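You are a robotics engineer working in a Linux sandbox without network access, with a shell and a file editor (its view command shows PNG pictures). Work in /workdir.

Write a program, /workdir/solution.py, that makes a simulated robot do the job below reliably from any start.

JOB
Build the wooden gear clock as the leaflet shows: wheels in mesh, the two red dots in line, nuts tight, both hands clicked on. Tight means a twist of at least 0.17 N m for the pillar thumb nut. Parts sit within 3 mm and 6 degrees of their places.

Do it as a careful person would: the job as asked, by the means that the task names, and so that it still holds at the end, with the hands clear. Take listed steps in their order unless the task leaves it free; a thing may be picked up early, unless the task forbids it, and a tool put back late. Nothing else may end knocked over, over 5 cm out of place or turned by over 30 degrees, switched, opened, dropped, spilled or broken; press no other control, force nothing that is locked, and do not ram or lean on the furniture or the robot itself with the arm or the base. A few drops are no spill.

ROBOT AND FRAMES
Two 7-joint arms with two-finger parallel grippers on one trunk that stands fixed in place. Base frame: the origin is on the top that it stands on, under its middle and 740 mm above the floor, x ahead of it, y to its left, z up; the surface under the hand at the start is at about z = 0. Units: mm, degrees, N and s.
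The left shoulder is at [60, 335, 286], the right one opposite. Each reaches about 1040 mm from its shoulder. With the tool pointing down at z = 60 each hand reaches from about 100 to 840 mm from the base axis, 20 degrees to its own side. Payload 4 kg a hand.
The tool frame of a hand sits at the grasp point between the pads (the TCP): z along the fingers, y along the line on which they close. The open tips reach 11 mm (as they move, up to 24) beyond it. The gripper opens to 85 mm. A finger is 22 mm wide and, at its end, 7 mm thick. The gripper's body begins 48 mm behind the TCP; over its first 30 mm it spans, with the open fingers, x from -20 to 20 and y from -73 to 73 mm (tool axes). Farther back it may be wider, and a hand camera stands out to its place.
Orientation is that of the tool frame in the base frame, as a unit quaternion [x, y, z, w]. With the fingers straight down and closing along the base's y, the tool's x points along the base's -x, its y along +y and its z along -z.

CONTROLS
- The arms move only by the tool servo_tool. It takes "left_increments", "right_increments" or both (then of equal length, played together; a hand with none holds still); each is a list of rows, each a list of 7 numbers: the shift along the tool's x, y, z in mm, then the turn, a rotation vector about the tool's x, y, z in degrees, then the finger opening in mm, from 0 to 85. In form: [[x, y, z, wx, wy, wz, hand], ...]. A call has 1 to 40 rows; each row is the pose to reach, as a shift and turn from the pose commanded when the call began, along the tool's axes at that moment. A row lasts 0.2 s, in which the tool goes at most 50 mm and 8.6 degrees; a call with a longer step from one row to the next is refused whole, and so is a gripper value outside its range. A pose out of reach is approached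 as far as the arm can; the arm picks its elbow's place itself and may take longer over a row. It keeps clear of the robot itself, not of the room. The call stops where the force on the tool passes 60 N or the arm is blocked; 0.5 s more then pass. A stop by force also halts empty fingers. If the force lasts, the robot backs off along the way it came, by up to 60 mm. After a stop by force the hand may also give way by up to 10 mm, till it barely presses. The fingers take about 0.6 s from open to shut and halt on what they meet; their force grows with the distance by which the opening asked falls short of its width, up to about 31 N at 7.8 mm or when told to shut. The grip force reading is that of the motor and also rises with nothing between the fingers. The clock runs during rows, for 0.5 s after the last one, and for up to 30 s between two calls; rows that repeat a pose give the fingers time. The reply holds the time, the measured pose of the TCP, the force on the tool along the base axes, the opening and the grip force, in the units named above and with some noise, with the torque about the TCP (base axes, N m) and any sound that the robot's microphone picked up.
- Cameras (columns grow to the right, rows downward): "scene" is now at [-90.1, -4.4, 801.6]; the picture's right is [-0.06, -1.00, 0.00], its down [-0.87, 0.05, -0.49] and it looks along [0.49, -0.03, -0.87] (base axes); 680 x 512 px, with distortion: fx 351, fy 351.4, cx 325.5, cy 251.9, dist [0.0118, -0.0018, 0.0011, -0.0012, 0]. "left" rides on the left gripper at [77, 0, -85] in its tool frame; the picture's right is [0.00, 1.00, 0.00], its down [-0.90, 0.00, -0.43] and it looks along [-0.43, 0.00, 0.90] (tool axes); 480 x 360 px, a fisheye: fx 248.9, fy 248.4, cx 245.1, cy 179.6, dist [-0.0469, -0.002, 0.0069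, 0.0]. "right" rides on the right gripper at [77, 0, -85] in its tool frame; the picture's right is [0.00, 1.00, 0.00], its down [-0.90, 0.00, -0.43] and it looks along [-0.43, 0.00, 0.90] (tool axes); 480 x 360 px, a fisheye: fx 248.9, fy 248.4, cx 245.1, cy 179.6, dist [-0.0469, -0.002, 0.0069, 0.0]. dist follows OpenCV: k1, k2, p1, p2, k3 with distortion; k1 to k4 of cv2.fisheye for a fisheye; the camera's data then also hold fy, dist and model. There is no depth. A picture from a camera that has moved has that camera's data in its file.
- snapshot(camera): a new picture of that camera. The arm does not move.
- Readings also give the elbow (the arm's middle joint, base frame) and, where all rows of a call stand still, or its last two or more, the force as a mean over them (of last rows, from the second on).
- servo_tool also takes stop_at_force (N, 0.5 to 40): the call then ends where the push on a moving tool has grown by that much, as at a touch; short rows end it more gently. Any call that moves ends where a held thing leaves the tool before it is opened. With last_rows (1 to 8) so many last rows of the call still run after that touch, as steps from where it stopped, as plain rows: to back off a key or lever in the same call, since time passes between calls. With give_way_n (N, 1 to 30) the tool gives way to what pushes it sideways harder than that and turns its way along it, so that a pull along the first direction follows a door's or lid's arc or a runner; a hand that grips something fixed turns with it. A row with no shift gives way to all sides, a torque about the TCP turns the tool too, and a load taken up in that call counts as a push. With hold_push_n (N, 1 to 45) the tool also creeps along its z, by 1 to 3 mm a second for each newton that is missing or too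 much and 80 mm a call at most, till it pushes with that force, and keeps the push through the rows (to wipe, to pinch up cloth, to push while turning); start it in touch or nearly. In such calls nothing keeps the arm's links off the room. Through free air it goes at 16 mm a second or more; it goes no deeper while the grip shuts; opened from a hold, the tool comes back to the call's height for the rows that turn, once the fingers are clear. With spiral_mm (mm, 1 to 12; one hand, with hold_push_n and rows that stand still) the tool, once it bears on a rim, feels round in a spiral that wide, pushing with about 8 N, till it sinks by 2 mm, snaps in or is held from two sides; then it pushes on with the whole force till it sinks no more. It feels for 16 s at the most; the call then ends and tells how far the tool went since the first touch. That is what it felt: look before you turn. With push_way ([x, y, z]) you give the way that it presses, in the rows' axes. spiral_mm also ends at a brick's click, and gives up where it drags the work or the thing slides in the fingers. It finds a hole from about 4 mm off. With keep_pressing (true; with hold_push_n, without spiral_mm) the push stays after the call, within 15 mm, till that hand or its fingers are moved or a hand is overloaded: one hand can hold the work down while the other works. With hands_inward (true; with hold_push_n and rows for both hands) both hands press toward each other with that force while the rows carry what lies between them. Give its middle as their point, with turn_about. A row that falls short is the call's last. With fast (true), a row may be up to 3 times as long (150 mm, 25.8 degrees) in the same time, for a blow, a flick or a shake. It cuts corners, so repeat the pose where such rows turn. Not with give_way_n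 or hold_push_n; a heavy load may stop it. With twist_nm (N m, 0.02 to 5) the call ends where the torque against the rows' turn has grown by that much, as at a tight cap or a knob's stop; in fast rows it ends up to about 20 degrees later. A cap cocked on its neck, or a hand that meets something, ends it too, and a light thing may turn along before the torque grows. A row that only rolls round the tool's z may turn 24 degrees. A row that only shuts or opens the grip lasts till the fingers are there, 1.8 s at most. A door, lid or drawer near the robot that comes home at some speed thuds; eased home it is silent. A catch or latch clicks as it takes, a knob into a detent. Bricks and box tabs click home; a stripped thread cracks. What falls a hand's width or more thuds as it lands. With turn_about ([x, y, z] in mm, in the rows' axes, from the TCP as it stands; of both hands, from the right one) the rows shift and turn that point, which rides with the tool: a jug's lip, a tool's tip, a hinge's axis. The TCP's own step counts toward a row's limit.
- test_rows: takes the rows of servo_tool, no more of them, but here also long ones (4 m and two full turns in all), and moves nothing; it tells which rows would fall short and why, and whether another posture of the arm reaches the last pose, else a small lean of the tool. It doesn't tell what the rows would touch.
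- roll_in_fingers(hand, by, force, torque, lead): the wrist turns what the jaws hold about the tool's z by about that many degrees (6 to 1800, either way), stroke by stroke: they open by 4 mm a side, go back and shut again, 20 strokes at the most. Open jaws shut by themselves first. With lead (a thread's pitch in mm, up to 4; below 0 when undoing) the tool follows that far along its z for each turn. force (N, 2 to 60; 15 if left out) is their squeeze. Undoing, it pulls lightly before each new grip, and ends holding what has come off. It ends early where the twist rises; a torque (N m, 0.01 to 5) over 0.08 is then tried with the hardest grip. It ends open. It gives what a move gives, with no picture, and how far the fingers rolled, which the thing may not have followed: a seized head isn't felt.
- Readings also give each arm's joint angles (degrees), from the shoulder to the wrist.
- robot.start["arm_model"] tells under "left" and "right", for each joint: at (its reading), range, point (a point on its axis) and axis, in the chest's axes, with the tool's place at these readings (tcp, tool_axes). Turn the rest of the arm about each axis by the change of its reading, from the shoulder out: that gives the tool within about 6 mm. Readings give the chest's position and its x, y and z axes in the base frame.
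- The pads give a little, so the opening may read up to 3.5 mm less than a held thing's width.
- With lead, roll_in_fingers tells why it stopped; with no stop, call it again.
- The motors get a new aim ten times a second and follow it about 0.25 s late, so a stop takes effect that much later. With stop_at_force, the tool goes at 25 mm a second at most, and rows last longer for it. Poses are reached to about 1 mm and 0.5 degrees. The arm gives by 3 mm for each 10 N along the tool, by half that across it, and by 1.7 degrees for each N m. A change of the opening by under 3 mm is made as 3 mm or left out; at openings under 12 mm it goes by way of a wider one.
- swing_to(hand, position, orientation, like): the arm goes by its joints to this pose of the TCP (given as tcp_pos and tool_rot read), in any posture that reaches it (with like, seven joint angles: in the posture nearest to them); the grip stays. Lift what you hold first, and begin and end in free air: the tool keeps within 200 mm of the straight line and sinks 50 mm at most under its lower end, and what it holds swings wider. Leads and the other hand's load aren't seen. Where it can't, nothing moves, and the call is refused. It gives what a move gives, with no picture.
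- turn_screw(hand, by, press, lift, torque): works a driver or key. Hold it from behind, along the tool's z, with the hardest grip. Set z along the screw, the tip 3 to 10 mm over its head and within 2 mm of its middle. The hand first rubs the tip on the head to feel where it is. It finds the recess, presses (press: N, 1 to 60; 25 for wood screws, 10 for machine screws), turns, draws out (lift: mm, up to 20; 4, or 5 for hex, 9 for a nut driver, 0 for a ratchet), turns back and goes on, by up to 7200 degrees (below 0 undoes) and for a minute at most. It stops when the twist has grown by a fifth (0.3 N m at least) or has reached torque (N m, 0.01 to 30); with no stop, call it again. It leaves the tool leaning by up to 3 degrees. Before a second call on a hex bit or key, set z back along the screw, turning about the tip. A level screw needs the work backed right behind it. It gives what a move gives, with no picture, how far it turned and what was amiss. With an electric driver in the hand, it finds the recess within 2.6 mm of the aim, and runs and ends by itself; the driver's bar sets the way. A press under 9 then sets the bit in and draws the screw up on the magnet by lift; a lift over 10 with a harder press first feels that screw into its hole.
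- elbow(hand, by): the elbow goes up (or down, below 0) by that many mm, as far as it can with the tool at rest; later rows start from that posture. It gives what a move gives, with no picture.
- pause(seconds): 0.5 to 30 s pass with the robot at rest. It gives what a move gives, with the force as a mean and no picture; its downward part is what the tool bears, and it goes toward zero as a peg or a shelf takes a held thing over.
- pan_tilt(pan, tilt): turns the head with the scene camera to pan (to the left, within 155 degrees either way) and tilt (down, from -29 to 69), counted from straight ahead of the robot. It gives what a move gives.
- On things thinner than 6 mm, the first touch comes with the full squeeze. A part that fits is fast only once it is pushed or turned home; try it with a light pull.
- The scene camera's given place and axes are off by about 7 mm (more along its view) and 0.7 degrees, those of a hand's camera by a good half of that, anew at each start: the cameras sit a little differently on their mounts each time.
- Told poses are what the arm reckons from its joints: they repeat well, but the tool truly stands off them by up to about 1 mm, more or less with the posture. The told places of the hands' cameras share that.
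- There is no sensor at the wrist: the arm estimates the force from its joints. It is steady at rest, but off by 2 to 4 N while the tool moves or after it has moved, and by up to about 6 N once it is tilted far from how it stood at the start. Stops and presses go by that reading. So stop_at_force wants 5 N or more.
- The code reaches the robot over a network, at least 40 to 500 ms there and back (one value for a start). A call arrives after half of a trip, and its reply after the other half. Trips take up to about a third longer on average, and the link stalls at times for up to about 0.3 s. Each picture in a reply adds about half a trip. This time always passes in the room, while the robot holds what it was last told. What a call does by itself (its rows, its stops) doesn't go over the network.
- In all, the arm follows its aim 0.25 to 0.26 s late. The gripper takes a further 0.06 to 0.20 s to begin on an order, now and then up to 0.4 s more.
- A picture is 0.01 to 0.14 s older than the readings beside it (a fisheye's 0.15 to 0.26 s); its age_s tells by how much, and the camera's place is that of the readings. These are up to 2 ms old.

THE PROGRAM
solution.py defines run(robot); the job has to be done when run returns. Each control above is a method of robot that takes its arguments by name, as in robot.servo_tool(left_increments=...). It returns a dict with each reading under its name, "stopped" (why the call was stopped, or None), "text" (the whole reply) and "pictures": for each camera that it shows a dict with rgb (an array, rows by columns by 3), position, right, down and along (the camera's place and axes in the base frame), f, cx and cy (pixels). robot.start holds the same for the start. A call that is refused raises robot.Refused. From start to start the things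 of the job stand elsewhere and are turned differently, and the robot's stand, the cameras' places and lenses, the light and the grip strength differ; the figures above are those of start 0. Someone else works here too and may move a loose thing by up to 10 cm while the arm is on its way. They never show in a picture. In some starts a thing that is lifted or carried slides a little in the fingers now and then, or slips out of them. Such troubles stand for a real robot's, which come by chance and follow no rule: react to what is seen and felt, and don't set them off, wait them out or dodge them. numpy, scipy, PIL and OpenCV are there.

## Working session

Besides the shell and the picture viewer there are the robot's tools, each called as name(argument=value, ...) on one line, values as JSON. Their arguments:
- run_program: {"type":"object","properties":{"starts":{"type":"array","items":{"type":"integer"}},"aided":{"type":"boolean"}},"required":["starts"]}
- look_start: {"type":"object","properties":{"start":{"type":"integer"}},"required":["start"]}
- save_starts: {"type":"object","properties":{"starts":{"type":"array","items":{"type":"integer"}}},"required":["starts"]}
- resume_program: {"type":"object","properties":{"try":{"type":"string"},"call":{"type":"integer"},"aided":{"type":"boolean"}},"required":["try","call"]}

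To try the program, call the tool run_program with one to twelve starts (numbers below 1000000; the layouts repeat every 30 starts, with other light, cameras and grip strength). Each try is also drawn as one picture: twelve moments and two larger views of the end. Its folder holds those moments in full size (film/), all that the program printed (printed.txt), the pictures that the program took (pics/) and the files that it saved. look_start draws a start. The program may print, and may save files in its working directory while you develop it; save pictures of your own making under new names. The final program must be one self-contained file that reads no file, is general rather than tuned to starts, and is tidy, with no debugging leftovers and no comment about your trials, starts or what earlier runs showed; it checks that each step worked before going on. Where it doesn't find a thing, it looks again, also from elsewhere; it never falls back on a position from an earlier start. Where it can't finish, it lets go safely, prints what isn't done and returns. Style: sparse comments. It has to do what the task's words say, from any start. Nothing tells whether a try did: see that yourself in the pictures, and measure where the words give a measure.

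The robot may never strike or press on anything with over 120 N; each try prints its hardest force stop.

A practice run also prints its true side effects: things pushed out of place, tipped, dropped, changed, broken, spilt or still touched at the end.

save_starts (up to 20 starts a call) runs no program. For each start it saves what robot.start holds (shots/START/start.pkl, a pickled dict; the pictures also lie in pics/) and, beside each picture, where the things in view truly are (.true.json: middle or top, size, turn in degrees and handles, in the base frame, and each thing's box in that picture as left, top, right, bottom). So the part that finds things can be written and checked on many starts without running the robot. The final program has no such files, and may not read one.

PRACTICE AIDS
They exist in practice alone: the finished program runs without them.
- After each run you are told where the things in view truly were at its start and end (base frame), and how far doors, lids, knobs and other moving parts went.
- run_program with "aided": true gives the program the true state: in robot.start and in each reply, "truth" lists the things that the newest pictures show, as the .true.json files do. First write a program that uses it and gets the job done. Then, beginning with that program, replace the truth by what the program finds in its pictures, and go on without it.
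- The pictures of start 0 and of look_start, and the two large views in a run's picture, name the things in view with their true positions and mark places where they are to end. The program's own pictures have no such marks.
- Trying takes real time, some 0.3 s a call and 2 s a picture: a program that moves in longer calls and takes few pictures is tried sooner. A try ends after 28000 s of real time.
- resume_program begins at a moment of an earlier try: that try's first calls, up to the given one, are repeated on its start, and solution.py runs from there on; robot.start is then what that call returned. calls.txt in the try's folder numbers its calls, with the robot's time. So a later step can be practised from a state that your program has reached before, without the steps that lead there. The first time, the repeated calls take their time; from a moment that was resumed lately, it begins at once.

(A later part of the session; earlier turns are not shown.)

```bash
cd /workdir/dev; cat head.py motion.py grips.py
```

```text
"""Builds the wooden gear clock with two arms, guided by the cameras and by touch."""
import math
from contextlib import suppress
from dataclasses import dataclass, replace
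from functools import cached_property, lru_cache
from itertools import product

import cv2
import numpy as np
from scipy.ndimage import gaussian_filter1d
from scipy.spatial.transform import Rotation

UP = np.array([0., 0., 1.])


class Trouble(Exception):
    """A step did not work as expected."""


class Missing(Trouble):
    """A part cannot be found anywhere."""


class OutOfReach(Trouble):
    """The arm has no way to the pose that is needed."""


def wrap(angle, period=360.):
    return (angle + period / 2) % period - period / 2


def heading(angle):
    a = np.radians(angle)
    return np.stack([np.cos(a), np.sin(a), 0 * a], -1)


def bearing(vector):
    return math.degrees(math.atan2(vector[1], vector[0]))


def apart(a, b):
    return math.hypot(a[0] - b[0], a[1] - b[1])


def unit(v):
    return v / (np.linalg.norm(v, axis=-1, keepdims=True) + 1e-12)


def at_height(point, z):
    return np.array([point[0], point[1], z], float)


def turn(vector):
    """Rotation matrix of a rotation vector in degrees."""
    return cv2.Rodrigues(np.radians(np.asarray(vector, float)))[0]


def turn_vector(matrix):
    return Rotation.from_matrix(matrix).as_rotvec(degrees=True)


# ---------------------------------------------------------------- arms

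CAMERA_PLACE = np.array([77., 0., -85.])
UPPER_ARM, FOREARM, WRIST_BACK = 421., 314., 310.
REACH = (258., 705.)
SAFE_HEIGHT = 122.
FORWARD_LIMIT = 500.


def tool_axes(yaw, pitch=0., roll=0.):
    """Fingers down with the camera behind the heading `yaw`; pitch swings the tips toward it, roll to its left."""
    return turn([0, 0, yaw]) @ turn([roll, 0, 0]) @ turn([0, 180 - pitch, 0])


def pitch_of(axes):
    return math.degrees(math.atan2(-axes[2, 0], -axes[2, 2]))


def slope(direction):
    return math.degrees(math.asin(np.clip(direction[2], -1, 1)))


def tip_reach(gap):
    """How far the finger tips stand beyond the TCP at this opening."""
    return math.sqrt(57.15 ** 2 - (gap / 2 - 6) ** 2) - 33.15


def steps(start, end, length):
    """The rows of a straight move between two (position, axes) poses, at most `length` mm each."""
    shift, twist = end[0] - start[0], turn_vector(end[1] @ start[1].T)
    n = min(40, max(1, math.ceil(np.linalg.norm(shift) / length), math.ceil(np.linalg.norm(twist) / 8)))
    return [(start[0] + t * shift, turn(t * twist) @ start[1]) for t in np.arange(1, n + 1) / n]


class Hand:
    def __init__(self, robot, side):
        self.robot, self.side = robot, side
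        self.sign = 1 if side == 'left' else -1
        start = robot.start
        self.shoulder = np.array(start['chest position']) + start['arm_model'][side]['point'][1]
        self.mount = np.zeros(6)
        self.parked = False
        self.held, self.held_gap = None, 0.
        self.sounds = []
        self.read(start)
        self.aim = self.pos, self.axes
        self.opening = min(85., self.gap)

    def read(self, reply):
        self.pos = np.array(reply[self.side + '_tcp_pos'], float)
        self.axes = Rotation.from_quat(reply[self.side + '_tool_rot']).as_matrix()
        self.force = np.array(reply[self.side + '_ft_force'], float)
        self.gap = reply[self.side + '_finger_gap']
        self.joints = reply[self.side + '_joint angles']
        self.stopped = reply['stopped']
        self.sounds += [line for line in reply['text'].splitlines() if line.startswith('heard')]

    @property
    def load(self):
        return self.held.carried(self.pos, self.axes)

    @property
    def clicked(self):
        return any('snap' in sound or 'click' in sound for sound in self.sounds)

    def wrist(self, pos, axes):
        return pos - WRIST_BACK * axes[:, 2] - self.shoulder

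    @property
    def yaw(self):
        """The tool's heading, counted on through the range of the last joint."""
        pos, axes = self.aim
        rolled = self.joints[6] + self.joints[4] * math.cos(math.radians(self.joints[5]))
        rough = bearing(self.wrist(pos, axes)) + self.sign * (180 - rolled)
        return rough + wrap(bearing(axes[:, 1]) - 90 - rough)

    def reaches(self, pos, yaw, pitch, roll=0.):
        axes = tool_axes(yaw, pitch, roll)
        wrist = self.wrist(pos, axes)
        span, way = np.linalg.norm(wrist), bearing(wrist)
        if not (REACH[0] < span < REACH[1] and 20 < self.sign * (yaw - way) < 340 and math.hypot(*wrist[:2]) > 200):
            return False
        droop = math.acos((FOREARM ** 2 + span ** 2 - UPPER_ARM ** 2) / (2 * FOREARM * span)) - math.asin(wrist[2] / span)
        if (heading(way) * math.cos(droop) - UP * math.sin(droop)) @ axes[:, 2] < math.cos(math.radians(110)):
            return False
        return apart(pos + axes @ CAMERA_PLACE, self.shoulder) > 92 and apart(pos, self.shoulder) > 70

    def rows(self, poses):
        start, axes = self.aim
        return [[*map(float, axes.T @ (p - start)), *map(float, turn_vector(axes.T @ r)), float(self.opening)]
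                for p, r in poses]

    def play(self, poses, gap=None, **options):
        """Runs through (position, axes) poses and keeps track of where the arm is now aimed."""
        self.opening = self.opening if gap is None else gap
        start = self.aim[0]
        try:
            self.read(self.robot.servo_tool(**{self.side + '_increments': self.rows(poses)}, **options))
        except self.robot.Refused as refusal:
            raise OutOfReach(str(refusal)) from None
        pos, axes = poses[-1]
        if self.stopped:
            way = unit(pos - start)
            pos = start + way * (way @ (self.pos - start))
        shift, twist = self.pos - pos, turn_vector(self.axes @ axes.T)
        lost = np.linalg.norm(shift) > 1.8 or np.linalg.norm(twist) > 1.1 or 'hold_push_n' in options
        share = 1. if lost else .2
        self.aim = pos + share * shift, turn(share * twist) @ axes
        if self.held and (self.gap < self.held_gap - 4 or 'left the tool' in (self.stopped or '')):
            self.held = None
            raise Trouble('it slipped out of the fingers')

    def line(self, pos, axes=None, step=30., **options):
        """A short straight move, `step` mm a row."""
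        self.play(steps(self.aim, (pos, self.aim[1] if axes is None else axes), step), **options)

    def shift(self, by, **options):
        self.line(self.aim[0] + by, **options)

    def stir(self, pose, radius, pivot, twist):
        """Presses down lightly while circling round the pose and rocking about the upright line through `pivot`."""
        centre, poses = at_height(pose.pos, self.aim[0][2]), []
        for k in range(1, 19):
            spin = turn(UP * twist * math.sin(math.radians(40 * k)))
            poses.append((pivot + spin @ (centre - pivot) + heading(30. * k) * radius * (k < 17), spin @ pose.axes))
        self.play(poses, hold_push_n=7, push_way=(-UP @ self.aim[1]).tolist())

    def set_gap(self, gap):
        self.held = None
        self.play([self.aim], gap=gap)

    def take_over(self, reply):
        self.read(reply)
        self.aim = self.pos, self.axes

    def look(self):
        self.read(self.robot.pause(seconds=.5))
        return Picture(self.robot.snapshot(camera=self.side)['pictures'][self.side], self)

    def route(self, pos, yaw, pitch, via, roll=0.):
        """Poses up to the height `via`, across with the wrist kept off the shoulder, and down."""
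        start, axes = self.aim
        angles0, angles1 = np.array([self.yaw, pitch_of(axes), slope(axes[:, 1])]), np.array([yaw, pitch, roll], float)
        first, last = at_height(start, max(start[2], via)), at_height(pos, max(pos[2], via))
        wrist0, wrist1 = self.wrist(first, axes), self.wrist(last, tool_axes(*angles1))
        nearest = min(REACH[0] + 10, np.linalg.norm(wrist0), np.linalg.norm(wrist1))
        narrowest = min(220, math.hypot(*wrist0[:2]), math.hypot(*wrist1[:2]))
        turn0, turn1 = angles0[0] - bearing(wrist0), yaw - bearing(wrist1)
        shares = np.linspace(0, 1, 81)[1:]
        dense = [(start + t * (first - start), angles0) for t in shares[3::4]]
        for t in shares:
            wrist, angles = wrist0 + t * (wrist1 - wrist0), angles0 + t * (angles1 - angles0)
            wrist[2] = self.wrist(first + t * (last - first), tool_axes(*angles))[2]
            least = max(narrowest, math.sqrt(max(0., nearest ** 2 - wrist[2] ** 2)))
            wrist[:2] *= max(1., least / math.hypot(*wrist[:2]))
            angles[0] = bearing(wrist) + turn0 + t * (turn1 - turn0)
            dense.append((self.shoulder + wrist + WRIST_BACK * tool_axes(*angles)[:, 2], angles))
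        dense += [(last + t * (pos - last), angles1) for t in shares[3::4]]
        poses = [self.aim]
        dense = [(place, tool_axes(*angles)) for place, angles in dense]
        for i, (here, ahead) in enumerate(zip(dense, dense[1:])):
            place, axes = poses[-1]
            far = np.linalg.norm(ahead[0] - place) > 42 or np.linalg.norm(turn_vector(ahead[1] @ axes.T)) > 7.9
            if far or i in (19, 99) and np.linalg.norm(here[0] - place) > 5:
                poses.append(here)
        return [row for pair in zip(poses, poses[1:] + dense[-1:]) for row in steps(*pair, 45)]

    def rehearse(self, poses):
        poses = poses[::-math.ceil(len(poses) / 40)][::-1]
        try:
            return 'fall short' not in self.robot.test_rows(**{self.side + '_increments': self.rows(poses)})['text']
        except self.robot.Refused:
            return False

    def can_travel(self, *goal):
        """Whether the route is within reach, once the shoulder joints are unwound where they are near their ends."""
        wound = max(abs(self.joints[0]), abs(self.joints[2]))
        if wound < 150 and self.rehearse(self.route(*goal)):
            return True
        if wound < 100:
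            return False
        self.park()
        return self.rehearse(self.route(*goal))

    def travel(self, pos, yaw, pitch, via, roll=0., gap=None):
        """A move through free air."""
        self.parked = False
        for attempt in range(4):
            poses = self.route(pos, yaw, pitch, via, roll)
            calls = math.ceil(len(poses) / 20) if abs(yaw - self.yaw) > 165 else math.ceil(len(poses) / 40)
            for part in np.array_split(np.arange(len(poses)), calls):
                self.play([poses[i] for i in part], gap=gap)
                if self.stopped or np.linalg.norm(self.pos - poses[part[-1]][0]) > 8:
                    break
            if np.linalg.norm(self.pos - pos) < 3 and np.linalg.norm(turn_vector(self.axes.T @ poses[-1][1])) < 1.5:
                return
            if self.stopped and 'force' in self.stopped:
                break
        raise OutOfReach(f'the {self.side} arm did not get to {pos.round()}')

    def turned_for(self, pos, yaw):
        """The same heading, counted so that it lies in the range of the last joint."""
        middle = bearing(pos - self.shoulder) + self.sign * 180
        return middle + wrap(yaw - middle)

    def park(self):
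        """Out of the way, high up on its own side and with the elbow up."""
        if self.parked:
            return
        pos, yaw, gap = np.array([330., self.sign * 470, 360]), self.sign * 90, None if self.held else 85
        if abs(self.joints[0]) < 90 and abs(self.joints[2]) < 50 and self.can_travel(pos, yaw, 0, 200):
            self.travel(pos, yaw, 0, 200, gap=gap)
        else:
            log('   swing', self.side, self.joints, self.pos)  #DBG
            self.shift(UP * max(1., pos[2] - self.pos[2]), gap=gap)
            self.take_over(self.robot.swing_to(hand=self.side, position=pos.tolist(),
                                               orientation=Rotation.from_matrix(tool_axes(yaw)).as_quat().tolist(),
                                               like=[self.sign * 25, 5, 0, 95, 0, 80, 115]))
        self.parked = True

    def view(self, point, distance, slant=15., yaw=None, lean=0.):
        """A picture of `point` from about this distance, `slant` degrees off the tool's axis."""
        ray, options = np.array([-math.sin(math.radians(slant)), 0, math.cos(math.radians(slant))]), []
        wanted = self.yaw if yaw is None else yaw
        for pitch in (0, -10, 10, -20, 20, -30, 30, -40):
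            for way in wanted + np.arange(-180, 180, 15):
                axes = tool_axes(way, pitch)
                back = max(distance, (SAFE_HEIGHT + 30 * bool(self.held) - point[2] + (axes @ CAMERA_PLACE)[2]) / -(axes @ ray)[2])
                pos = point - axes @ (CAMERA_PLACE + back * ray)
                way = self.turned_for(pos, way)
                if back < 450 and self.reaches(pos, way, pitch) and pos[0] < FORWARD_LIMIT:
                    options.append((abs(way - wanted) + 5 * abs(pitch - lean), pos, way, pitch))
        for _, pos, way, pitch in sorted(options, key=lambda option: option[0])[:25]:
            if self.can_travel(pos, way, pitch, SAFE_HEIGHT):
                self.travel(pos, way, pitch, SAFE_HEIGHT + 30 * bool(self.held), gap=None if self.held else 85)
                return self.look()
        raise OutOfReach(f'the {self.side} arm cannot look at {point.round()}')

    def views_round(self, point, distance):
        """Slanting pictures of the point from up to three sides."""
        pictures = []
        for swing in (60, 180, 300):
            with suppress(OutOfReach):
                pictures.append(self.view(point, distance, 30, bearing(point - self.shoulder) + self.sign * swing))
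        return pictures


# ---------------------------------------------------------------- grips

@dataclass
class Pose:
    pos: np.ndarray
    axes: np.ndarray
    yaw: float
    width: float = 0.  # between the pads

    @property
    def pitch(self):
        return pitch_of(self.axes)

    @property
    def roll(self):
        return slope(self.axes[:, 1])

    def backed_off(self, distance):
        """The place from which the pads come down on both sides of the part."""
        return self.pos + distance * unit(UP - self.axes[:, 1] * self.axes[2, 1])


def box_points(low, high):
    size = max(5., np.max(high - low) / 6)
    ticks = [np.linspace(a, b, math.ceil((b - a) / size) + 1) for a, b in zip(low, high)]
    points = np.stack(np.meshgrid(*ticks), -1).reshape(-1, 3)
    return points[((points == low) | (points == high)).any(1)]


@lru_cache
def gripper_points(gap):
    camera = CAMERA_PLACE + [[-30, -20, -30], [20, 20, 12]]
    wrist = np.array([[-46., -46, -340], [50, 46, -160]])
    return np.vstack([box_points(*box) for box in (*gripper_boxes(gap), camera, wrist)])


def clearance(pose, gap, obstacles, backdrop):
    """The room between the hand and the parts, the boards and the leaflet that leans behind them."""
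    local = gripper_points(round(gap))
    points = pose.pos + local @ pose.axes.T
    room = points[local[:, 2] < -12, 2].min() - 14
    if pose.axes[2, 2] > -.96:
        room = min(room, (backdrop + .55 * points[:, 2] - points[:, 0]).min())
    low = points[points[:, 2] < 110]
    return min([room] + [part.distance(low).min() for part in obstacles if len(low)])


def closing_lines(part):
    """(cost, direction in which the pads close, offset from the part's axis) for each way across the part."""
    if not part.stands:
        return [(0, side * unit(np.cross(UP, part.axes[:, 2])), 0) for side in (1, -1)]
    if part.shape is RING:
        return [(0, side * out, 92.35 * out) for out in heading(np.arange(0., 360, 15)) @ part.axes.T for side in (1, -1)]
    if part.shape in POINTERS:
        swings = range(-30, 31, 10) if part.tilt > 15 else [0]
        return [(abs(swing) / 2, part.axes @ heading(side + swing), 0) for side in (90, -90) for swing in swings]
    return [(0, line, 0) for line in heading(np.arange(0., 360, 7.5)) @ part.axes.T]


def grips_on(part):
    """(cost, pose) for each way to take the part."""
    inverted = part.tilt > 150 and part.shape is NUT
    part = part.upended() if inverted else part
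    width, lowest = part.shape.grip
    axis, tip = part.axes[:, 2], tip_reach(width)
    for (cost, line, off), pitch in product(closing_lines(part), range(-48, 49, 8) if part.stands else range(-65, 45, 5)):
        yaw, roll = bearing(line) - 90, slope(line)
        axes = tool_axes(yaw, pitch, roll)
        across, along = axes[:, 0], axes[:, 2]
        lean = math.degrees(math.asin(np.clip(across @ axis, -1, 1)))
        if along @ axis > .65 or abs(roll) > 42 or part.shape.period == 360 and abs(lean) > 17 + part.tilt / 3:
            continue
        # The corner of the pads that is nearest to the foot goes down to `lowest`.
        corner = part.pos + off + axis * (lowest + 1.8 * part.shape.radius * max(0., along @ axis))
        if part.stands:
            sideways = 12 if inverted else 11 * max(0., 1 - abs(lean) / 25)
            corner -= np.sign(lean) * sideways * (across - axis * (across @ axis))
        pos = corner + np.sign(lean) * 11 * across - tip * along
        if not part.stands:
            lift = unit(UP - axis * axis[2])
            floor = max(part.bottom + 2.5, part.middle[2] - 9)
            pos += lift * (floor - (pos + tip * along)[2] + 11 * abs(across[2])) / lift[2]
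        spine = (part.pos + off + np.outer(np.arange(.25, part.shape.height, .5), axis) - pos) @ axes
        bite = np.sum((abs(spine[:, 0]) < 11.1) & (spine[:, 2] < tip)) / 2
        yield cost + math.hypot(pitch, lean, 1.5 * roll) + 8 * max(0., 5 - bite), Pose(pos, axes, yaw, width)


def flange_grips(pin):
    """Ways to take the lying pin by its flange: good enough to lay it down elsewhere."""
    flange = PIN.drums[1]
    for (_, line, _), pitch in product(closing_lines(pin), range(-60, 45, 5)):
        axes = tool_axes(bearing(line) - 90, pitch)
        place = [6.5 * np.clip(pitch / 25, -1, 1), 0, tip_reach(2 * flange.radius) - 5]
        pos = pin.point(UP * (flange.low + flange.high) / 2) - axes @ place
        yield 70 + abs(pitch), Pose(pos, axes, bearing(line) - 90, 2 * flange.radius)


def in_grip(part, pos, axes):
    """The part in the tool frame, once the pads have centred and squared it."""
    held = part.within(pos, axes)
    axis = held.axes[:, 2]
    held = held.moved(0, np.degrees(np.cross(axis, unit(axis * [1, 0, 1]))))
    sideways = math.copysign(92.35, held.pos[1]) if part.shape is RING else 0.
    return replace(held, pos=np.array([held.pos[0], sideways, held.pos[2]]))


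def pose_for(held, goal, yaw, period=0.):
    """The tool pose, headed about `yaw`, that puts the held part at the goal; its spin counts modulo `period`."""
    spins = [0.] if goal.stands else [side - bearing(held.axes[1]) for side in (90, -90)]
    axes = min((goal.axes @ turn(UP * spin) @ held.axes.T for spin in spins), key=lambda axes: axes[2, 2])
    exact = bearing(axes[:, 1]) - 90
    yaw += wrap(exact - yaw, period) if period else 0.
    axes = turn(UP * (yaw - exact)) @ axes
    return Pose(goal.pos - axes @ held.pos, axes, yaw)


def peek_place(pose, height):
    """From here the camera looks along the fingers, past anything that they hold, at where the pose would put them."""
    return at_height(pose.pos - pose.axes @ [65, 0, 70], height)


def finger_tips(pose, gap):
    tips = [[x, side * (gap / 2 + y), tip_reach(gap)] for x in range(-12, 13, 4) for y in (1, 5, 9) for side in (1, -1)]
    return pose.pos + tips @ pose.axes.T


def clutter(part, places, picture):
    """The share of these places, taken at the level of the part's foot, that look unlike the surface round it."""
    around = part.middle + heading(np.arange(0., 360, 10)) * (part.shape.radius + 7)
    tones = []
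    for points in (places, around):
        points = points * [1, 1, 0] + part.bottom * UP
        points = points[picture.shows(points, [part])]
        if len(points) < 5:
            return 0.
        tones.append(-np.diff(np.log(sample(picture.rgb, picture.project(points)) + 10)))
    return np.mean(np.linalg.norm(tones[0] - np.median(tones[1], axis=0), axis=1) > .16)
```

```bash
cd /workdir/dev; cat mk.py; cat dbg.py; diff v031/motion.py motion.py; diff v040/motion.py motion.py
```

```text
# usage: mk.py [final] [stop=N] [tries=N] [resume=RUN:STEP]
import sys, glob, re, ast, os
os.chdir('/workdir/dev')
o = dict(a.split('=') if '=' in a else (a, 1) for a in sys.argv[1:])
src = [open(f + '.py').read().strip('\n') for f in ('head', 'shapes', 'vision', 'motion', 'grips', 'task')]
text = '\n\n\n'.join(src) + '\n'
if 'final' in o:
    text = text.replace("        if not restore(job):  #DBG\n            job.survey()", "        job.survey()")
    text = ''.join(l for l in text.splitlines(True) if '#DBG' not in l)
else:
    state, call = None, 0
    if 'resume' in o:
        run, step = o['resume'].split(':')
        d = sorted(glob.glob(f'../runs/{run}*'))[0]
        for l in open(d + '/states.txt'):
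            c, s = l.split(' ', 1); s = ast.literal_eval(s)
            if s['done'] == int(step): state, call = s, int(c)
        print('resume', os.path.basename(d), 'call', call)
    mids = {}
    for item in o['mid'].split(',') if 'mid' in o else ():
        run, at = item.split(':'); at = int(at)
        d = sorted(glob.glob(f'../runs/{run}*'))[0]
        s = [ast.literal_eval(l.split(' ', 1)[1]) for l in open(d + '/states.txt') if int(l.split()[0]) <= at][-1]
        lines = [l.split() for l in open(d + '/log.txt') if int(l.split()[0]) <= at]
        side = [l[3] for l in lines if l[2] == 'grip'][-1]
        place = [float(v) for v in re.search(r'\[(.*?)\]', ' '.join([l for l in lines if l[2] == 'inspected'][-1])).group(1).split()]
        s['hand'] = int(side == 'right'); s['parked'] = [side == 'right', side == 'left']; s['call'] = at
        s['loose'] = [p for p in s['loose'] if sum((a - b) ** 2 for a, b in zip(p[1], place)) > 100]
        mids[[float(l.split()[1]) for l in open(d + '/calls.txt') if l.split()[0] == str(at)][0]] = s
    text += f"\n\nMIDS = {mids!r}"
    text += f"\n\nSTATE, CALL0, STOP_AT, MAX_TRIES, DROPS, SEED = {state!r}, {call}, {o.get('stop', 99)}, {o.get('tries', 8)}, {o.get('drops', 0)}, {1 if state or mids else 0}\n" + open('dbg.py').read()
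compile(text, 'solution.py', 'exec')
open('../solution.py', 'w').write(text)
print(len(text.splitlines()), 'lines')


# ---- development only
import base64, pickle, time, traceback
DBG = dict(call=CALL0, t=0., truth=[], n=0, t0=time.time())
NAMES = {'back plate': 'walnut back plate', 'arbor pin': 'brass arbor pin', 'thumb nut': 'pillar thumb nut',
         'short hand': 'short black pointer', 'long hand': 'long black pointer'}


def fmt(x):
    if isinstance(x, (float, np.floating)):
        return '%.2f' % x if abs(x) < 10 else '%.1f' % x
    if isinstance(x, (np.ndarray, list, tuple)):
        return '[' + ' '.join(fmt(v) for v in x) + ']'
    return str(x)


def log(*a):
    with open('log.txt', 'a') as f:
        f.write('%d %.0fs ' % (DBG['call'], DBG['t']) + ' '.join(fmt(x) for x in a) + '\n')


def err(part):
    name = NAMES.get(part.shape.name, part.shape.name)
    T = [t for t in DBG['truth'] if t['name'] == name]
    if not T:
        return ''
    mid = part.point([0, 0, 35]) if 'plate' in name else part.point([{'short hand': 17, 'long hand': 33}.get(part.shape.name, 0), 0, part.shape.height / 2])
    t = min(T, key=lambda t: np.linalg.norm(mid - t['centre']))
    return 'ERR' + fmt((mid - t['centre']).round(1)) + ' T%d' % t['tilt'] + (' S%.1f' % wrap(part.spin - t['yaw'] - 90, part.shape.period) if part.shape.period else '')


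def nut_truth(robot, hand):
    if not DBG['truth']:
        return ''
    robot and robot.snapshot(camera=hand.side)
    return [(t['centre'], t['yaw']) for t in DBG['truth'] if ('nut' in t['name'] and apart(t['centre'], hand.pos) < 30) or 'plate' in t['name']]


def tag_picture(p):
    p.call = DBG['call']
    DBG.setdefault('pics', {})[p.call] = dict(side=p.hand.side, tool=p.tool, truth=DBG['truth'])


def packed(p):
    return p and (p.shape.name, p.pos, p.axes, p.score)


def show(tag, p, parts, others=(), centre=None, prior=None):
    DBG.setdefault('cases', []).append(dict(tag=tag, call=p.call, mount=p.hand.mount.copy(), part=packed(parts[0]), prior=packed(prior), others=[packed(o) for o in others], built=[packed(b) for b in DBG['job'].built]))
    with open('cases.pkl', 'wb') as f:
        pickle.dump((DBG['pics'], DBG['cases']), f)
    c = p.project(parts[0].middle if centre is None else centre)
    r = 14 if centre is not None else max(14, parts[0].shape.radius, parts[0].shape.height / 2)
    half = float(np.clip(1.6 * r * p.pixels_per_mm(parts[0].middle), 35, 200))
    zoom = 160 / half
    M = np.array([[zoom, 0, zoom * (half - c[0])], [0, zoom, zoom * (half - c[1])]], float)
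    im = cv2.warpAffine((255 * (p.rgb / 255) ** .8).astype(np.uint8), M, (320, 320), flags=cv2.INTER_CUBIC)
    for q in parts:
        for u, v in p.project(p.trace(q, others)[0]) @ M[:, :2].T + M[:, 2]:
            if 0 <= u < 319 and 0 <= v < 319:
                im[int(v):int(v) + 2, int(u):int(u) + 2] = (0, 255, 255)
    im = np.ascontiguousarray(im[::-1, ::-1, ::-1])
    DBG['n'] += 1
    cv2.putText(im, '%d %s %.2f' % (DBG['call'], tag, parts[0].score), (4, 14), 0, .5, (0, 255, 255))
    DBG.setdefault('ims', []).append((DBG['call'], tag, cv2.imencode('.jpg', im)[1].tobytes()))
    with open('shown.pkl', 'wb') as f:
        pickle.dump(DBG['ims'], f)


CHANCE = {'cannon pinion': .25, 'arbor pin': .3, 'minute wheel': .35, 'hour wheel': .35, 'ring pillar': .15, 'chapter ring': .35, 'thumb nut': .22, 'short hand': .7, 'long hand': .7}


def maybe_drop(kw):
    import random
    job = DBG['job']
    hand, step = job.hand, len(SEATS) - len(job.todo)
    key = hand.side + '_increments'
    if not hand.held or key not in kw or len(kw) > 1:
        return False
    if step not in DBG.setdefault('drops', {}):
        r = random.Random('%s %d %d' % (DBG['seed'], step, DROPS))
        DBG['drops'][step] = [r.choice([0, 1, 1, 1, 1, 1, 1, 2, 3, 4]) if r.random() < CHANCE[hand.held.shape.name] else -1, r.random()]
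    plan = DBG['drops'][step]
    plan[0] -= 1
    if plan[0] != -1:
        return False
    rows = kw[key][:1 + int(plan[1] * len(kw[key]))]
    kw[key] = rows + [rows[-1][:6] + [min(85., hand.gap + 8)]] * 4
    log('   DROP', hand.held.shape.name, len(rows), hand.aim[0] + hand.aim[1] @ rows[-1][:3])
    return True


class Spy:
    def __init__(self, robot):
        self.robot, self.start, self.Refused = robot, robot.start, robot.Refused
        DBG['truth'] = robot.start.get('truth', [])
        DBG['seed'] = SEED or int(np.asarray(robot.start['pictures']['scene']['rgb'])[::16, ::16].sum())
        log('seed', DBG['seed'])

    def __getattr__(self, name):
        def call(**kw):
            DBG['call'] += 1
            try:
                dropped = name == 'servo_tool' and DROPS and maybe_drop(kw)
                o = getattr(self.robot, name)(**kw)
                if dropped:
                    o = dict(o, stopped='the held thing left the tool')
            except self.Refused as e:
                log('REFUSED', name, e)
                raise
            DBG['t'] = o.get('time', DBG['t'])
            if name == 'servo_tool':
                DBG['tq'] = {s: o[s + '_wrist_torque'][2] for s in ('left', 'right')}
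            if name == 'snapshot':
                DBG['truth'] = o.get('truth', [])
            if name == 'test_rows':
                if 'fall short' in o['text']:
                    log('   ~', o['text'][o['text'].rfind('(row'):][:70].replace('\n', ' '))
            else:
                extra = [l for l in o['text'].splitlines() if l.startswith('heard') or 'short' in l[:60] or (l.startswith('stopped') and 'stop_at_force' not in kw)]
                if extra:
                    log('   !', name, ' | '.join(extra)[:260])
            return o
        return call


SHAPES = {s.name: s for s in (PLATE, CANNON, PIN, PINION, MINUTE_WHEEL, HOUR_WHEEL, PILLAR, RING, NUT, SHORT_HAND, LONG_HAND)}


def checkpoint(job):
    pack = lambda p: (p.shape.name, p.pos.tolist(), p.axes.tolist(), float(p.score))
    state = dict(plate=pack(job.plate), levels={k: float(v) for k, v in job.levels.items()}, done=len(SEATS) - len(job.todo), built=[pack(p) for p in job.built],
                 loose=[pack(p) for p in job.loose], mounts=[h.mount.tolist() for h in job.hands], parked=[h.parked for h in job.hands], hand=job.hands.index(job.hand))
    with open('states.txt', 'a') as f:
        f.write('%d %r\n' % (DBG['call'], state))
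    log('== step', state['done'], job.todo[0].shape.name, 'real %.0f' % (time.time() - DBG['t0']))
    if DBG.pop('mid', False):
        job.last_seen = job.hand.pos
    if state['done'] >= STOP_AT:
        raise Trouble('dev stop')


def restore(job):
    global STATE, STOP_AT
    DBG['job'] = job
    if MIDS:
        STATE = MIDS[min(MIDS, key=lambda t: abs(t - job.robot.start['time']))]
        DBG['call'], DBG['mid'], STOP_AT = STATE['call'], True, STATE['done'] + 1 + (STATE['done'] == 5)
    if not STATE:
        return False
    unpack = lambda p: Part(SHAPES[p[0]], np.array(p[1]), np.array(p[2]), p[3])
    job.plate, job.levels, job.todo = unpack(STATE['plate']), STATE['levels'], SEATS[STATE['done']:]
    job.built, job.loose = [unpack(p) for p in STATE['built']], [unpack(p) for p in STATE['loose']]
    for h, m, k in zip(job.hands, STATE['mounts'], STATE['parked']):
        h.mount, h.parked = np.array(m), k
    job.hand = job.hands[STATE.get('hand', int(STATE['parked'][0]))]
    return True
27a28,34
> def steps(start, end, length):
>     """The rows of a straight move between two (position, axes) poses, at most `length` mm each."""
>     shift, twist = end[0] - start[0], turn_vector(end[1] @ start[1].T)
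>     n = min(40, max(1, math.ceil(np.linalg.norm(shift) / length), math.ceil(np.linalg.norm(twist) / 8)))
>     return [(start[0] + t * shift, turn(t * twist) @ start[1]) for t in np.arange(1, n + 1) / n]
> 
> 
90c97,100
<         self.read(self.robot.servo_tool(**{self.side + '_increments': self.rows(poses)}, **options))
---
>         try:
>             self.read(self.robot.servo_tool(**{self.side + '_increments': self.rows(poses)}, **options))
>         except self.robot.Refused as refusal:
>             raise OutOfReach(str(refusal)) from None
105,108c115
<         start, first = self.aim
<         twist = np.zeros(3) if axes is None else turn_vector(axes @ first.T)
<         n = min(40, max(1, math.ceil(np.linalg.norm(pos - start) / step), math.ceil(np.linalg.norm(twist) / 8)))
<         self.play([(start + t * (pos - start), turn(t * twist) @ first) for t in np.arange(1, n + 1) / n], **options)
---
>         self.play(steps(self.aim, (pos, self.aim[1] if axes is None else axes), step), **options)
159c166
<         return poses[1:] + dense[-1:]
---
>         return [row for pair in zip(poses, poses[1:] + dense[-1:]) for row in steps(*pair, 45)]
230a238,245
> 
>     def views_round(self, point, distance):
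>         """Slanting pictures of the point from up to three sides."""
>         pictures = []
>         for swing in (60, 180, 300):
>             with suppress(OutOfReach):
>                 pictures.append(self.view(point, distance, 30, bearing(point - self.shoulder) + self.sign * swing))
>         return pictures
27a28,34
> def steps(start, end, length):
>     """The rows of a straight move between two (position, axes) poses, at most `length` mm each."""
>     shift, twist = end[0] - start[0], turn_vector(end[1] @ start[1].T)
>     n = min(40, max(1, math.ceil(np.linalg.norm(shift) / length), math.ceil(np.linalg.norm(twist) / 8)))
>     return [(start[0] + t * shift, turn(t * twist) @ start[1]) for t in np.arange(1, n + 1) / n]
> 
> 
90c97,100
<         self.read(self.robot.servo_tool(**{self.side + '_increments': self.rows(poses)}, **options))
---
>         try:
>             self.read(self.robot.servo_tool(**{self.side + '_increments': self.rows(poses)}, **options))
>         except self.robot.Refused as refusal:
>             raise OutOfReach(str(refusal)) from None
105,108c115
<         start, first = self.aim
<         twist = np.zeros(3) if axes is None else turn_vector(axes @ first.T)
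<         n = min(40, max(1, math.ceil(np.linalg.norm(pos - start) / step), math.ceil(np.linalg.norm(twist) / 8)))
<         self.play([(start + t * (pos - start), turn(t * twist) @ first) for t in np.arange(1, n + 1) / n], **options)
---
>         self.play(steps(self.aim, (pos, self.aim[1] if axes is None else axes), step), **options)
159c166
<         return poses[1:] + dense[-1:]
---
>         return [row for pair in zip(poses, poses[1:] + dense[-1:]) for row in steps(*pair, 45)]
```

```bash
cd /workdir/runs; awk '$1>=560 && $1<=830' 041_start163/log.txt | grep -v '   ~' | cut -c1-200 | head -60; echo; awk '$1>=560 && $1<=830' 041_start163/log.txt | grep '   ~' | cut -d' ' -f3- | sed 's/[0-9]\+/N/g' | sort | uniq -c | sort -rn | head
```

```text
562 870s    wrench -24.0 21.6 -1.00 -0.13 [[[285.0 38.0 35.0] -91.0] [[349.0 -29.0 66.0] -75.0]]
565 873s    wrench -33.0 21.6 -1.00 -0.02 [[[285.0 38.0 35.0] -91.0] [[349.0 -29.0 66.0] -82.0]]
568 876s    wrench -42.0 20.3 -1.00 -0.12 [[[285.0 38.0 35.0] -91.0] [[349.0 -29.0 66.0] -80.0]]
571 878s    wrench -51.0 20.3 -1.00 0.04 [[[284.0 37.0 35.0] -91.0] [[348.0 -30.0 66.0] -87.0]]
574 881s    wrench -60.0 20.3 -1.00 0.29 [[[284.0 37.0 35.0] -92.0] [[347.0 -30.0 67.0] -94.0]]
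577 884s    wrench -69.0 20.9 -2.00 0.33 [[[285.0 40.0 35.0] -93.0] [[346.0 -29.0 66.0] -102.0]]
580 887s    wrench -78.0 20.9 -6.00 0.37 [[[289.0 44.0 35.0] -97.0] [[346.0 -29.0 66.0] -109.0]]
587 893s    plate [-0.45 0.10 0.00] 0.78 0.75 ERR[0.20 -0.50 0.10] T0 S-0.2
587 893s seated? [-0.12 -0.02 -5.58] 0.00 0.00 0.70 ERR[-0.30 0.40 0.50] T0
587 893s DONE thumb nut
587 893s == step 9 thumb nut real 2055
596 902s    stock thumb nut [299.0 -178.6 7.43] 2.44 0.65 ERR[2.00 -8.60 -10.6] T0
596 902s    stock thumb nut [296.5 -159.1 30.1] 1.46 0.55 ERR[-0.50 10.9 12.1] T0
604 910s inspected right thumb nut [297.4 -169.7 12.8] 0.00 0.00 0.75 [0.75] ERR[0.40 0.30 0.30] T0
605 910s grip right 0.96 [297.4 -169.7 38.6] -82.5 0.00 0.00 21.2 to seat
612 915s hover [-0.13 0.32 0.28] 0.78 ERR[0.20 0.60 0.60] T0
614 919s closed 22.0 [0.45 -0.01 -0.30] [2.30 0.00 2.40] J [22 31 -15 135 28 17 35]
616 920s    offset 0.00 0.77 0.77 0.77
616 920s in hand [0.07 0.00 25.5] [0.00 0.00 0.00] [0.00 0.00 -0.00] 0.70 ERR[-0.30 0.70 0.60] T1
622 925s    offset 0.00 0.79 0.79 0.79
622 925s in hand [0.07 0.00 25.5] [0.00 0.00 0.00] [0.00 0.00 0.00] 0.72 ERR[-0.40 -0.00 0.60] T1
622 925s    plate [-0.03 -0.12 0.00] 0.14 0.74 ERR[0.10 -0.60 0.10] T0 S-0.1
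622 925s    near [-0.07 0.41 0.00] 0.53
626 929s    offset 0.00 0.78 0.78 0.78
626 929s in hand [0.07 -0.00 25.5] [0.00 0.00 0.00] [0.00 0.00 0.00] 0.73 ERR[0.30 0.40 0.90] T1
626 929s    plate [0.10 -0.25 0.00] 0.11 0.63 ERR[0.20 -0.50 0.10] T0 S0.0
628 933s    rise [-0.08 0.42 1.56] [1.10 0.50 0.60] True
628 933s    rise [-0.08 0.42 1.56] [1.10 0.50 0.60] True
629 937s    rise [-0.12 0.38 1.56] [0.00 -1.40 6.60] False
630 942s    rise [-0.03 0.42 1.56] [1.00 0.20 6.20] False
631 946s    rise [0.01 0.56 1.56] [1.10 -0.20 5.40] False
632 950s    rise [0.04 0.51 1.36] [0.70 3.00 5.00] False
638 955s    plate [0.16 0.46 0.00] 0.00 0.68 ERR[0.20 0.30 0.10] T0 S-0.1
638 955s seated? [-0.09 -0.03 0.77] 0.00 -0.00 0.67 ERR[-0.10 -0.00 0.90] T0
643 959s nut [323.9 129.7 67.4] 0.72 ERR[-0.10 -0.30 0.90] T0
647 998s rolled 540.0 [-0.26 -0.30 -1.24] 32.8 None [[[289.0 44.0 35.0] -97.0] [[324.0 130.0 71.0] 101.0]]
650 1043s rolled 540.0 [0.94 -1.10 -0.14] 32.8 None [[[290.0 44.0 35.0] -97.0] [[325.0 129.0 69.0] -81.0]]
653 1088s rolled 540.0 [0.74 0.10 -1.64] 32.4 None [[[289.0 44.0 35.0] -97.0] [[324.0 130.0 68.0] 96.0]]
656 1132s rolled 495.0 [1.44 -0.20 -0.14] 32.4 None [[[290.0 44.0 35.0] -97.0] [[325.0 129.0 67.0] -42.0]]
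661 1141s    plate [0.61 -0.59 0.00] -0.23 0.70 ERR[-0.20 -0.30 0.10] T0 S-0.3
665 1145s    wrench -6.00 22.0 0.00 0.03 [[[289.0 43.0 35.0] -97.0] [[324.0 129.0 67.0] -47.0]]
668 1148s    wrench -15.0 22.0 0.00 -0.01 [[[289.0 43.0 35.0] -97.0] [[324.0 129.0 66.0] -56.0]]
671 1151s    wrench -24.0 22.0 0.00 -0.10 [[[289.0 43.0 35.0] -97.0] [[325.0 129.0 66.0] -65.0]]
674 1154s    wrench -33.0 22.0 0.00 -0.04 [[[289.0 43.0 35.0] -97.0] [[325.0 129.0 66.0] -74.0]]
677 1157s    wrench -42.0 21.6 0.00 0.14 [[[289.0 43.0 35.0] -97.0] [[324.0 129.0 66.0] -76.0]]
680 1160s    wrench -51.0 20.3 0.00 -0.09 [[[289.0 43.0 35.0] -97.0] [[324.0 129.0 66.0] -76.0]]
683 1163s    wrench -60.0 20.3 0.00 0.25 [[[289.0 43.0 35.0] -97.0] [[324.0 129.0 66.0] -81.0]]
686 1166s    wrench -69.0 20.3 -1.00 0.40 [[[289.0 43.0 35.0] -97.0] [[324.0 129.0 66.0] -88.0]]
689 1169s    wrench -78.0 21.2 0.00 0.28 [[[289.0 43.0 35.0] -97.0] [[324.0 129.0 66.0] -92.0]]
692 1172s    wrench -87.0 22.0 0.00 0.25 [[[289.0 43.0 35.0] -97.0] [[324.0 129.0 66.0] -92.0]]
699 1178s    plate [-0.61 -0.30 0.00] 0.41 0.73 ERR[0.20 0.40 0.10] T0 S0.1
699 1178s seated? [0.19 -0.27 -5.28] 0.00 0.00 0.65 ERR[-0.10 -0.10 0.80] T0
699 1178s DONE thumb nut
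699 1178s == step 10 thumb nut real 2759
707 1186s inspected right thumb nut [140.5 -360.5 -1.82] 0.00 -0.00 0.62 [0.01 0.04 0.62 0.47 0.24 0.21 0.20 0.19 0.18 0.17 0.16 0.16 0.10 0.08] ERR[-1.50 -2.50 -2.30] T0
734 1209s inspected left thumb nut [142.1 -357.9 0.81] 0.00 -0.00 0.72 [0.72] ERR[0.10 0.10 0.30] T0
814 1209s    oops the left hand cannot get at it
816 1219s TROUBLE thumb nut the left hand cannot get at it
825 1223s    plate [-0.38 -0.29 0.00] 0.12 0.80 ERR[-0.20 0.10 -0.10] T0 S0.2
825 1223s seated? [-0.20 0.03 -7.70] 0.00 -0.00 0.04 ERR[-148.9 59.8 -1.80] T0

     42    ~ (row N: the arm would meet the other arm; short by N.N mm and N.N deg
     36    ~ (row N: the arm would meet the robot's body; short by N.N mm and N.N d
     12    ~ (row N: the arm would meet the other arm; short by N.N mm and N.N degr
      7    ~ (row N: the arm would meet the other arm; short by N.N mm and N.N de
      4    ~ (row N: the arm would meet the other arm; short by N.N mm and N.N 
```

```bash
cd /workdir/runs; ls -d *start43 *start73 *start50 *start80 *start53 *start83 *start40 *start70 *start13 *start20 *start23; for r in 030_start43 031_start73; do echo == $r; grep -n -E "== step (8|9|10|11)|grip |inspected|TROUBLE" $r/log.txt | awk -F: '{print $2}' | awk '/== step 8/{f=1} /== step 11/{f=0} f' | cut -c1-200; done
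```

```text
015_start20
016_start13
018_start40
018_start50
022_start40
022_start53
022_start80
028_start40
030_start43
030_start53
030_start80
031_start70
031_start73
031_start80
031_start83
034_start80
== 030_start43
430 606s == step 8 thumb nut real 1551
440 623s inspected left thumb nut [196.9 -245.2 15.1] 0.00 -0.02 0.69 [0.69] ERR[-1.10 -0.20 -0.40] T0
441 623s grip left 0.00 [196.9 -245.2 40.9] 90.0 0 to seat
543 921s == step 9 thumb nut real 2348
553 935s inspected right thumb nut [198.0 -164.6 15.5] 0.00 -0.02 0.70 [0.70] ERR[0.00 0.40 -0.00] T0
554 935s grip right 13.4 [197.9 -164.7 42.6] 7.50 -8 to seat
648 1222s == step 10 thumb nut real 3104
677 1245s inspected left thumb nut [141.4 -359.3 -3.61] 0.00 0.00 0.72 [0.72] ERR[-0.60 -1.30 -4.10] T0
719 1259s TROUBLE thumb nut the left hand cannot get at it
735 1268s inspected left thumb nut [141.5 -359.2 -0.21] 0.00 0.00 0.68 [0.68] ERR[-0.50 -1.20 -0.70] T0
777 1282s TROUBLE thumb nut the left hand cannot get at it
788 1300s inspected right thumb nut [141.8 -357.7 -0.16] 0.00 0.00 0.68 [0.68] ERR[-0.20 0.30 -0.70] T0
793 1300s grip right 193.8 [148.4 -355.9 27.2] -165.0 40 to rest T0
823 1341s inspected right thumb nut [360.9 54.7 61.4] 0.00 -0.14 0.75 [0.75] ERR[-0.10 0.70 0.90] T0
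824 1341s grip right 7.55 [360.9 54.7 87.2] -247.5 0 to seat
== 031_start73
492 625s == step 8 thumb nut real 1912
502 640s inspected left thumb nut [197.7 -245.1 16.0] 0.00 -0.02 0.72 [0.72] ERR[-0.30 -0.10 0.50] T0
503 640s grip left 0.00 [197.7 -245.1 41.9] 90.0 0.00 0.00 21.2 to seat
606 931s == step 9 thumb nut real 3026
616 943s inspected right thumb nut [197.6 -165.2 16.2] 0.00 -0.02 0.75 [0.75] ERR[-0.40 -0.20 0.70] T0
617 943s grip right 13.4 [197.4 -165.2 43.3] 7.48 -8.00 0.00 21.2 to seat
714 1218s == step 10 thumb nut real 3885
742 1237s inspected left thumb nut [141.7 -358.2 1.59] 0.00 -0.00 0.76 [0.76] ERR[-0.30 -0.20 1.10] T0
824 1253s TROUBLE thumb nut the left hand cannot get at it
841 1260s inspected left thumb nut [141.6 -358.0 1.66] 0.00 -0.00 0.75 [0.75] ERR[-0.40 -0.00 1.20] T0
923 1276s TROUBLE thumb nut the left hand cannot get at it
940 1284s inspected left thumb nut [141.8 -358.0 -0.67] 0.00 -0.00 0.76 [0.76] ERR[-0.20 0.00 -1.20] T0
1022 1300s TROUBLE thumb nut the left hand cannot get at it
1033 1317s inspected right thumb nut [142.1 -357.4 0.85] 0.00 -0.00 0.75 [0.75] ERR[0.10 0.60 0.30] T0
1038 1317s grip right 194.4 [148.8 -355.6 28.2] -165.0 40.0 0.00 21.2 to rest T0
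1068 1354s inspected right thumb nut [375.0 63.3 60.8] 0.00 14.9 0.82 [0.82] ERR[-0.00 -0.70 0.30] T0
1069 1354s grip right 7.74 [375.0 63.3 86.6] -232.6 0.00 0.00 21.2 to seatls: cannot access '*start23': No such file or directory
```

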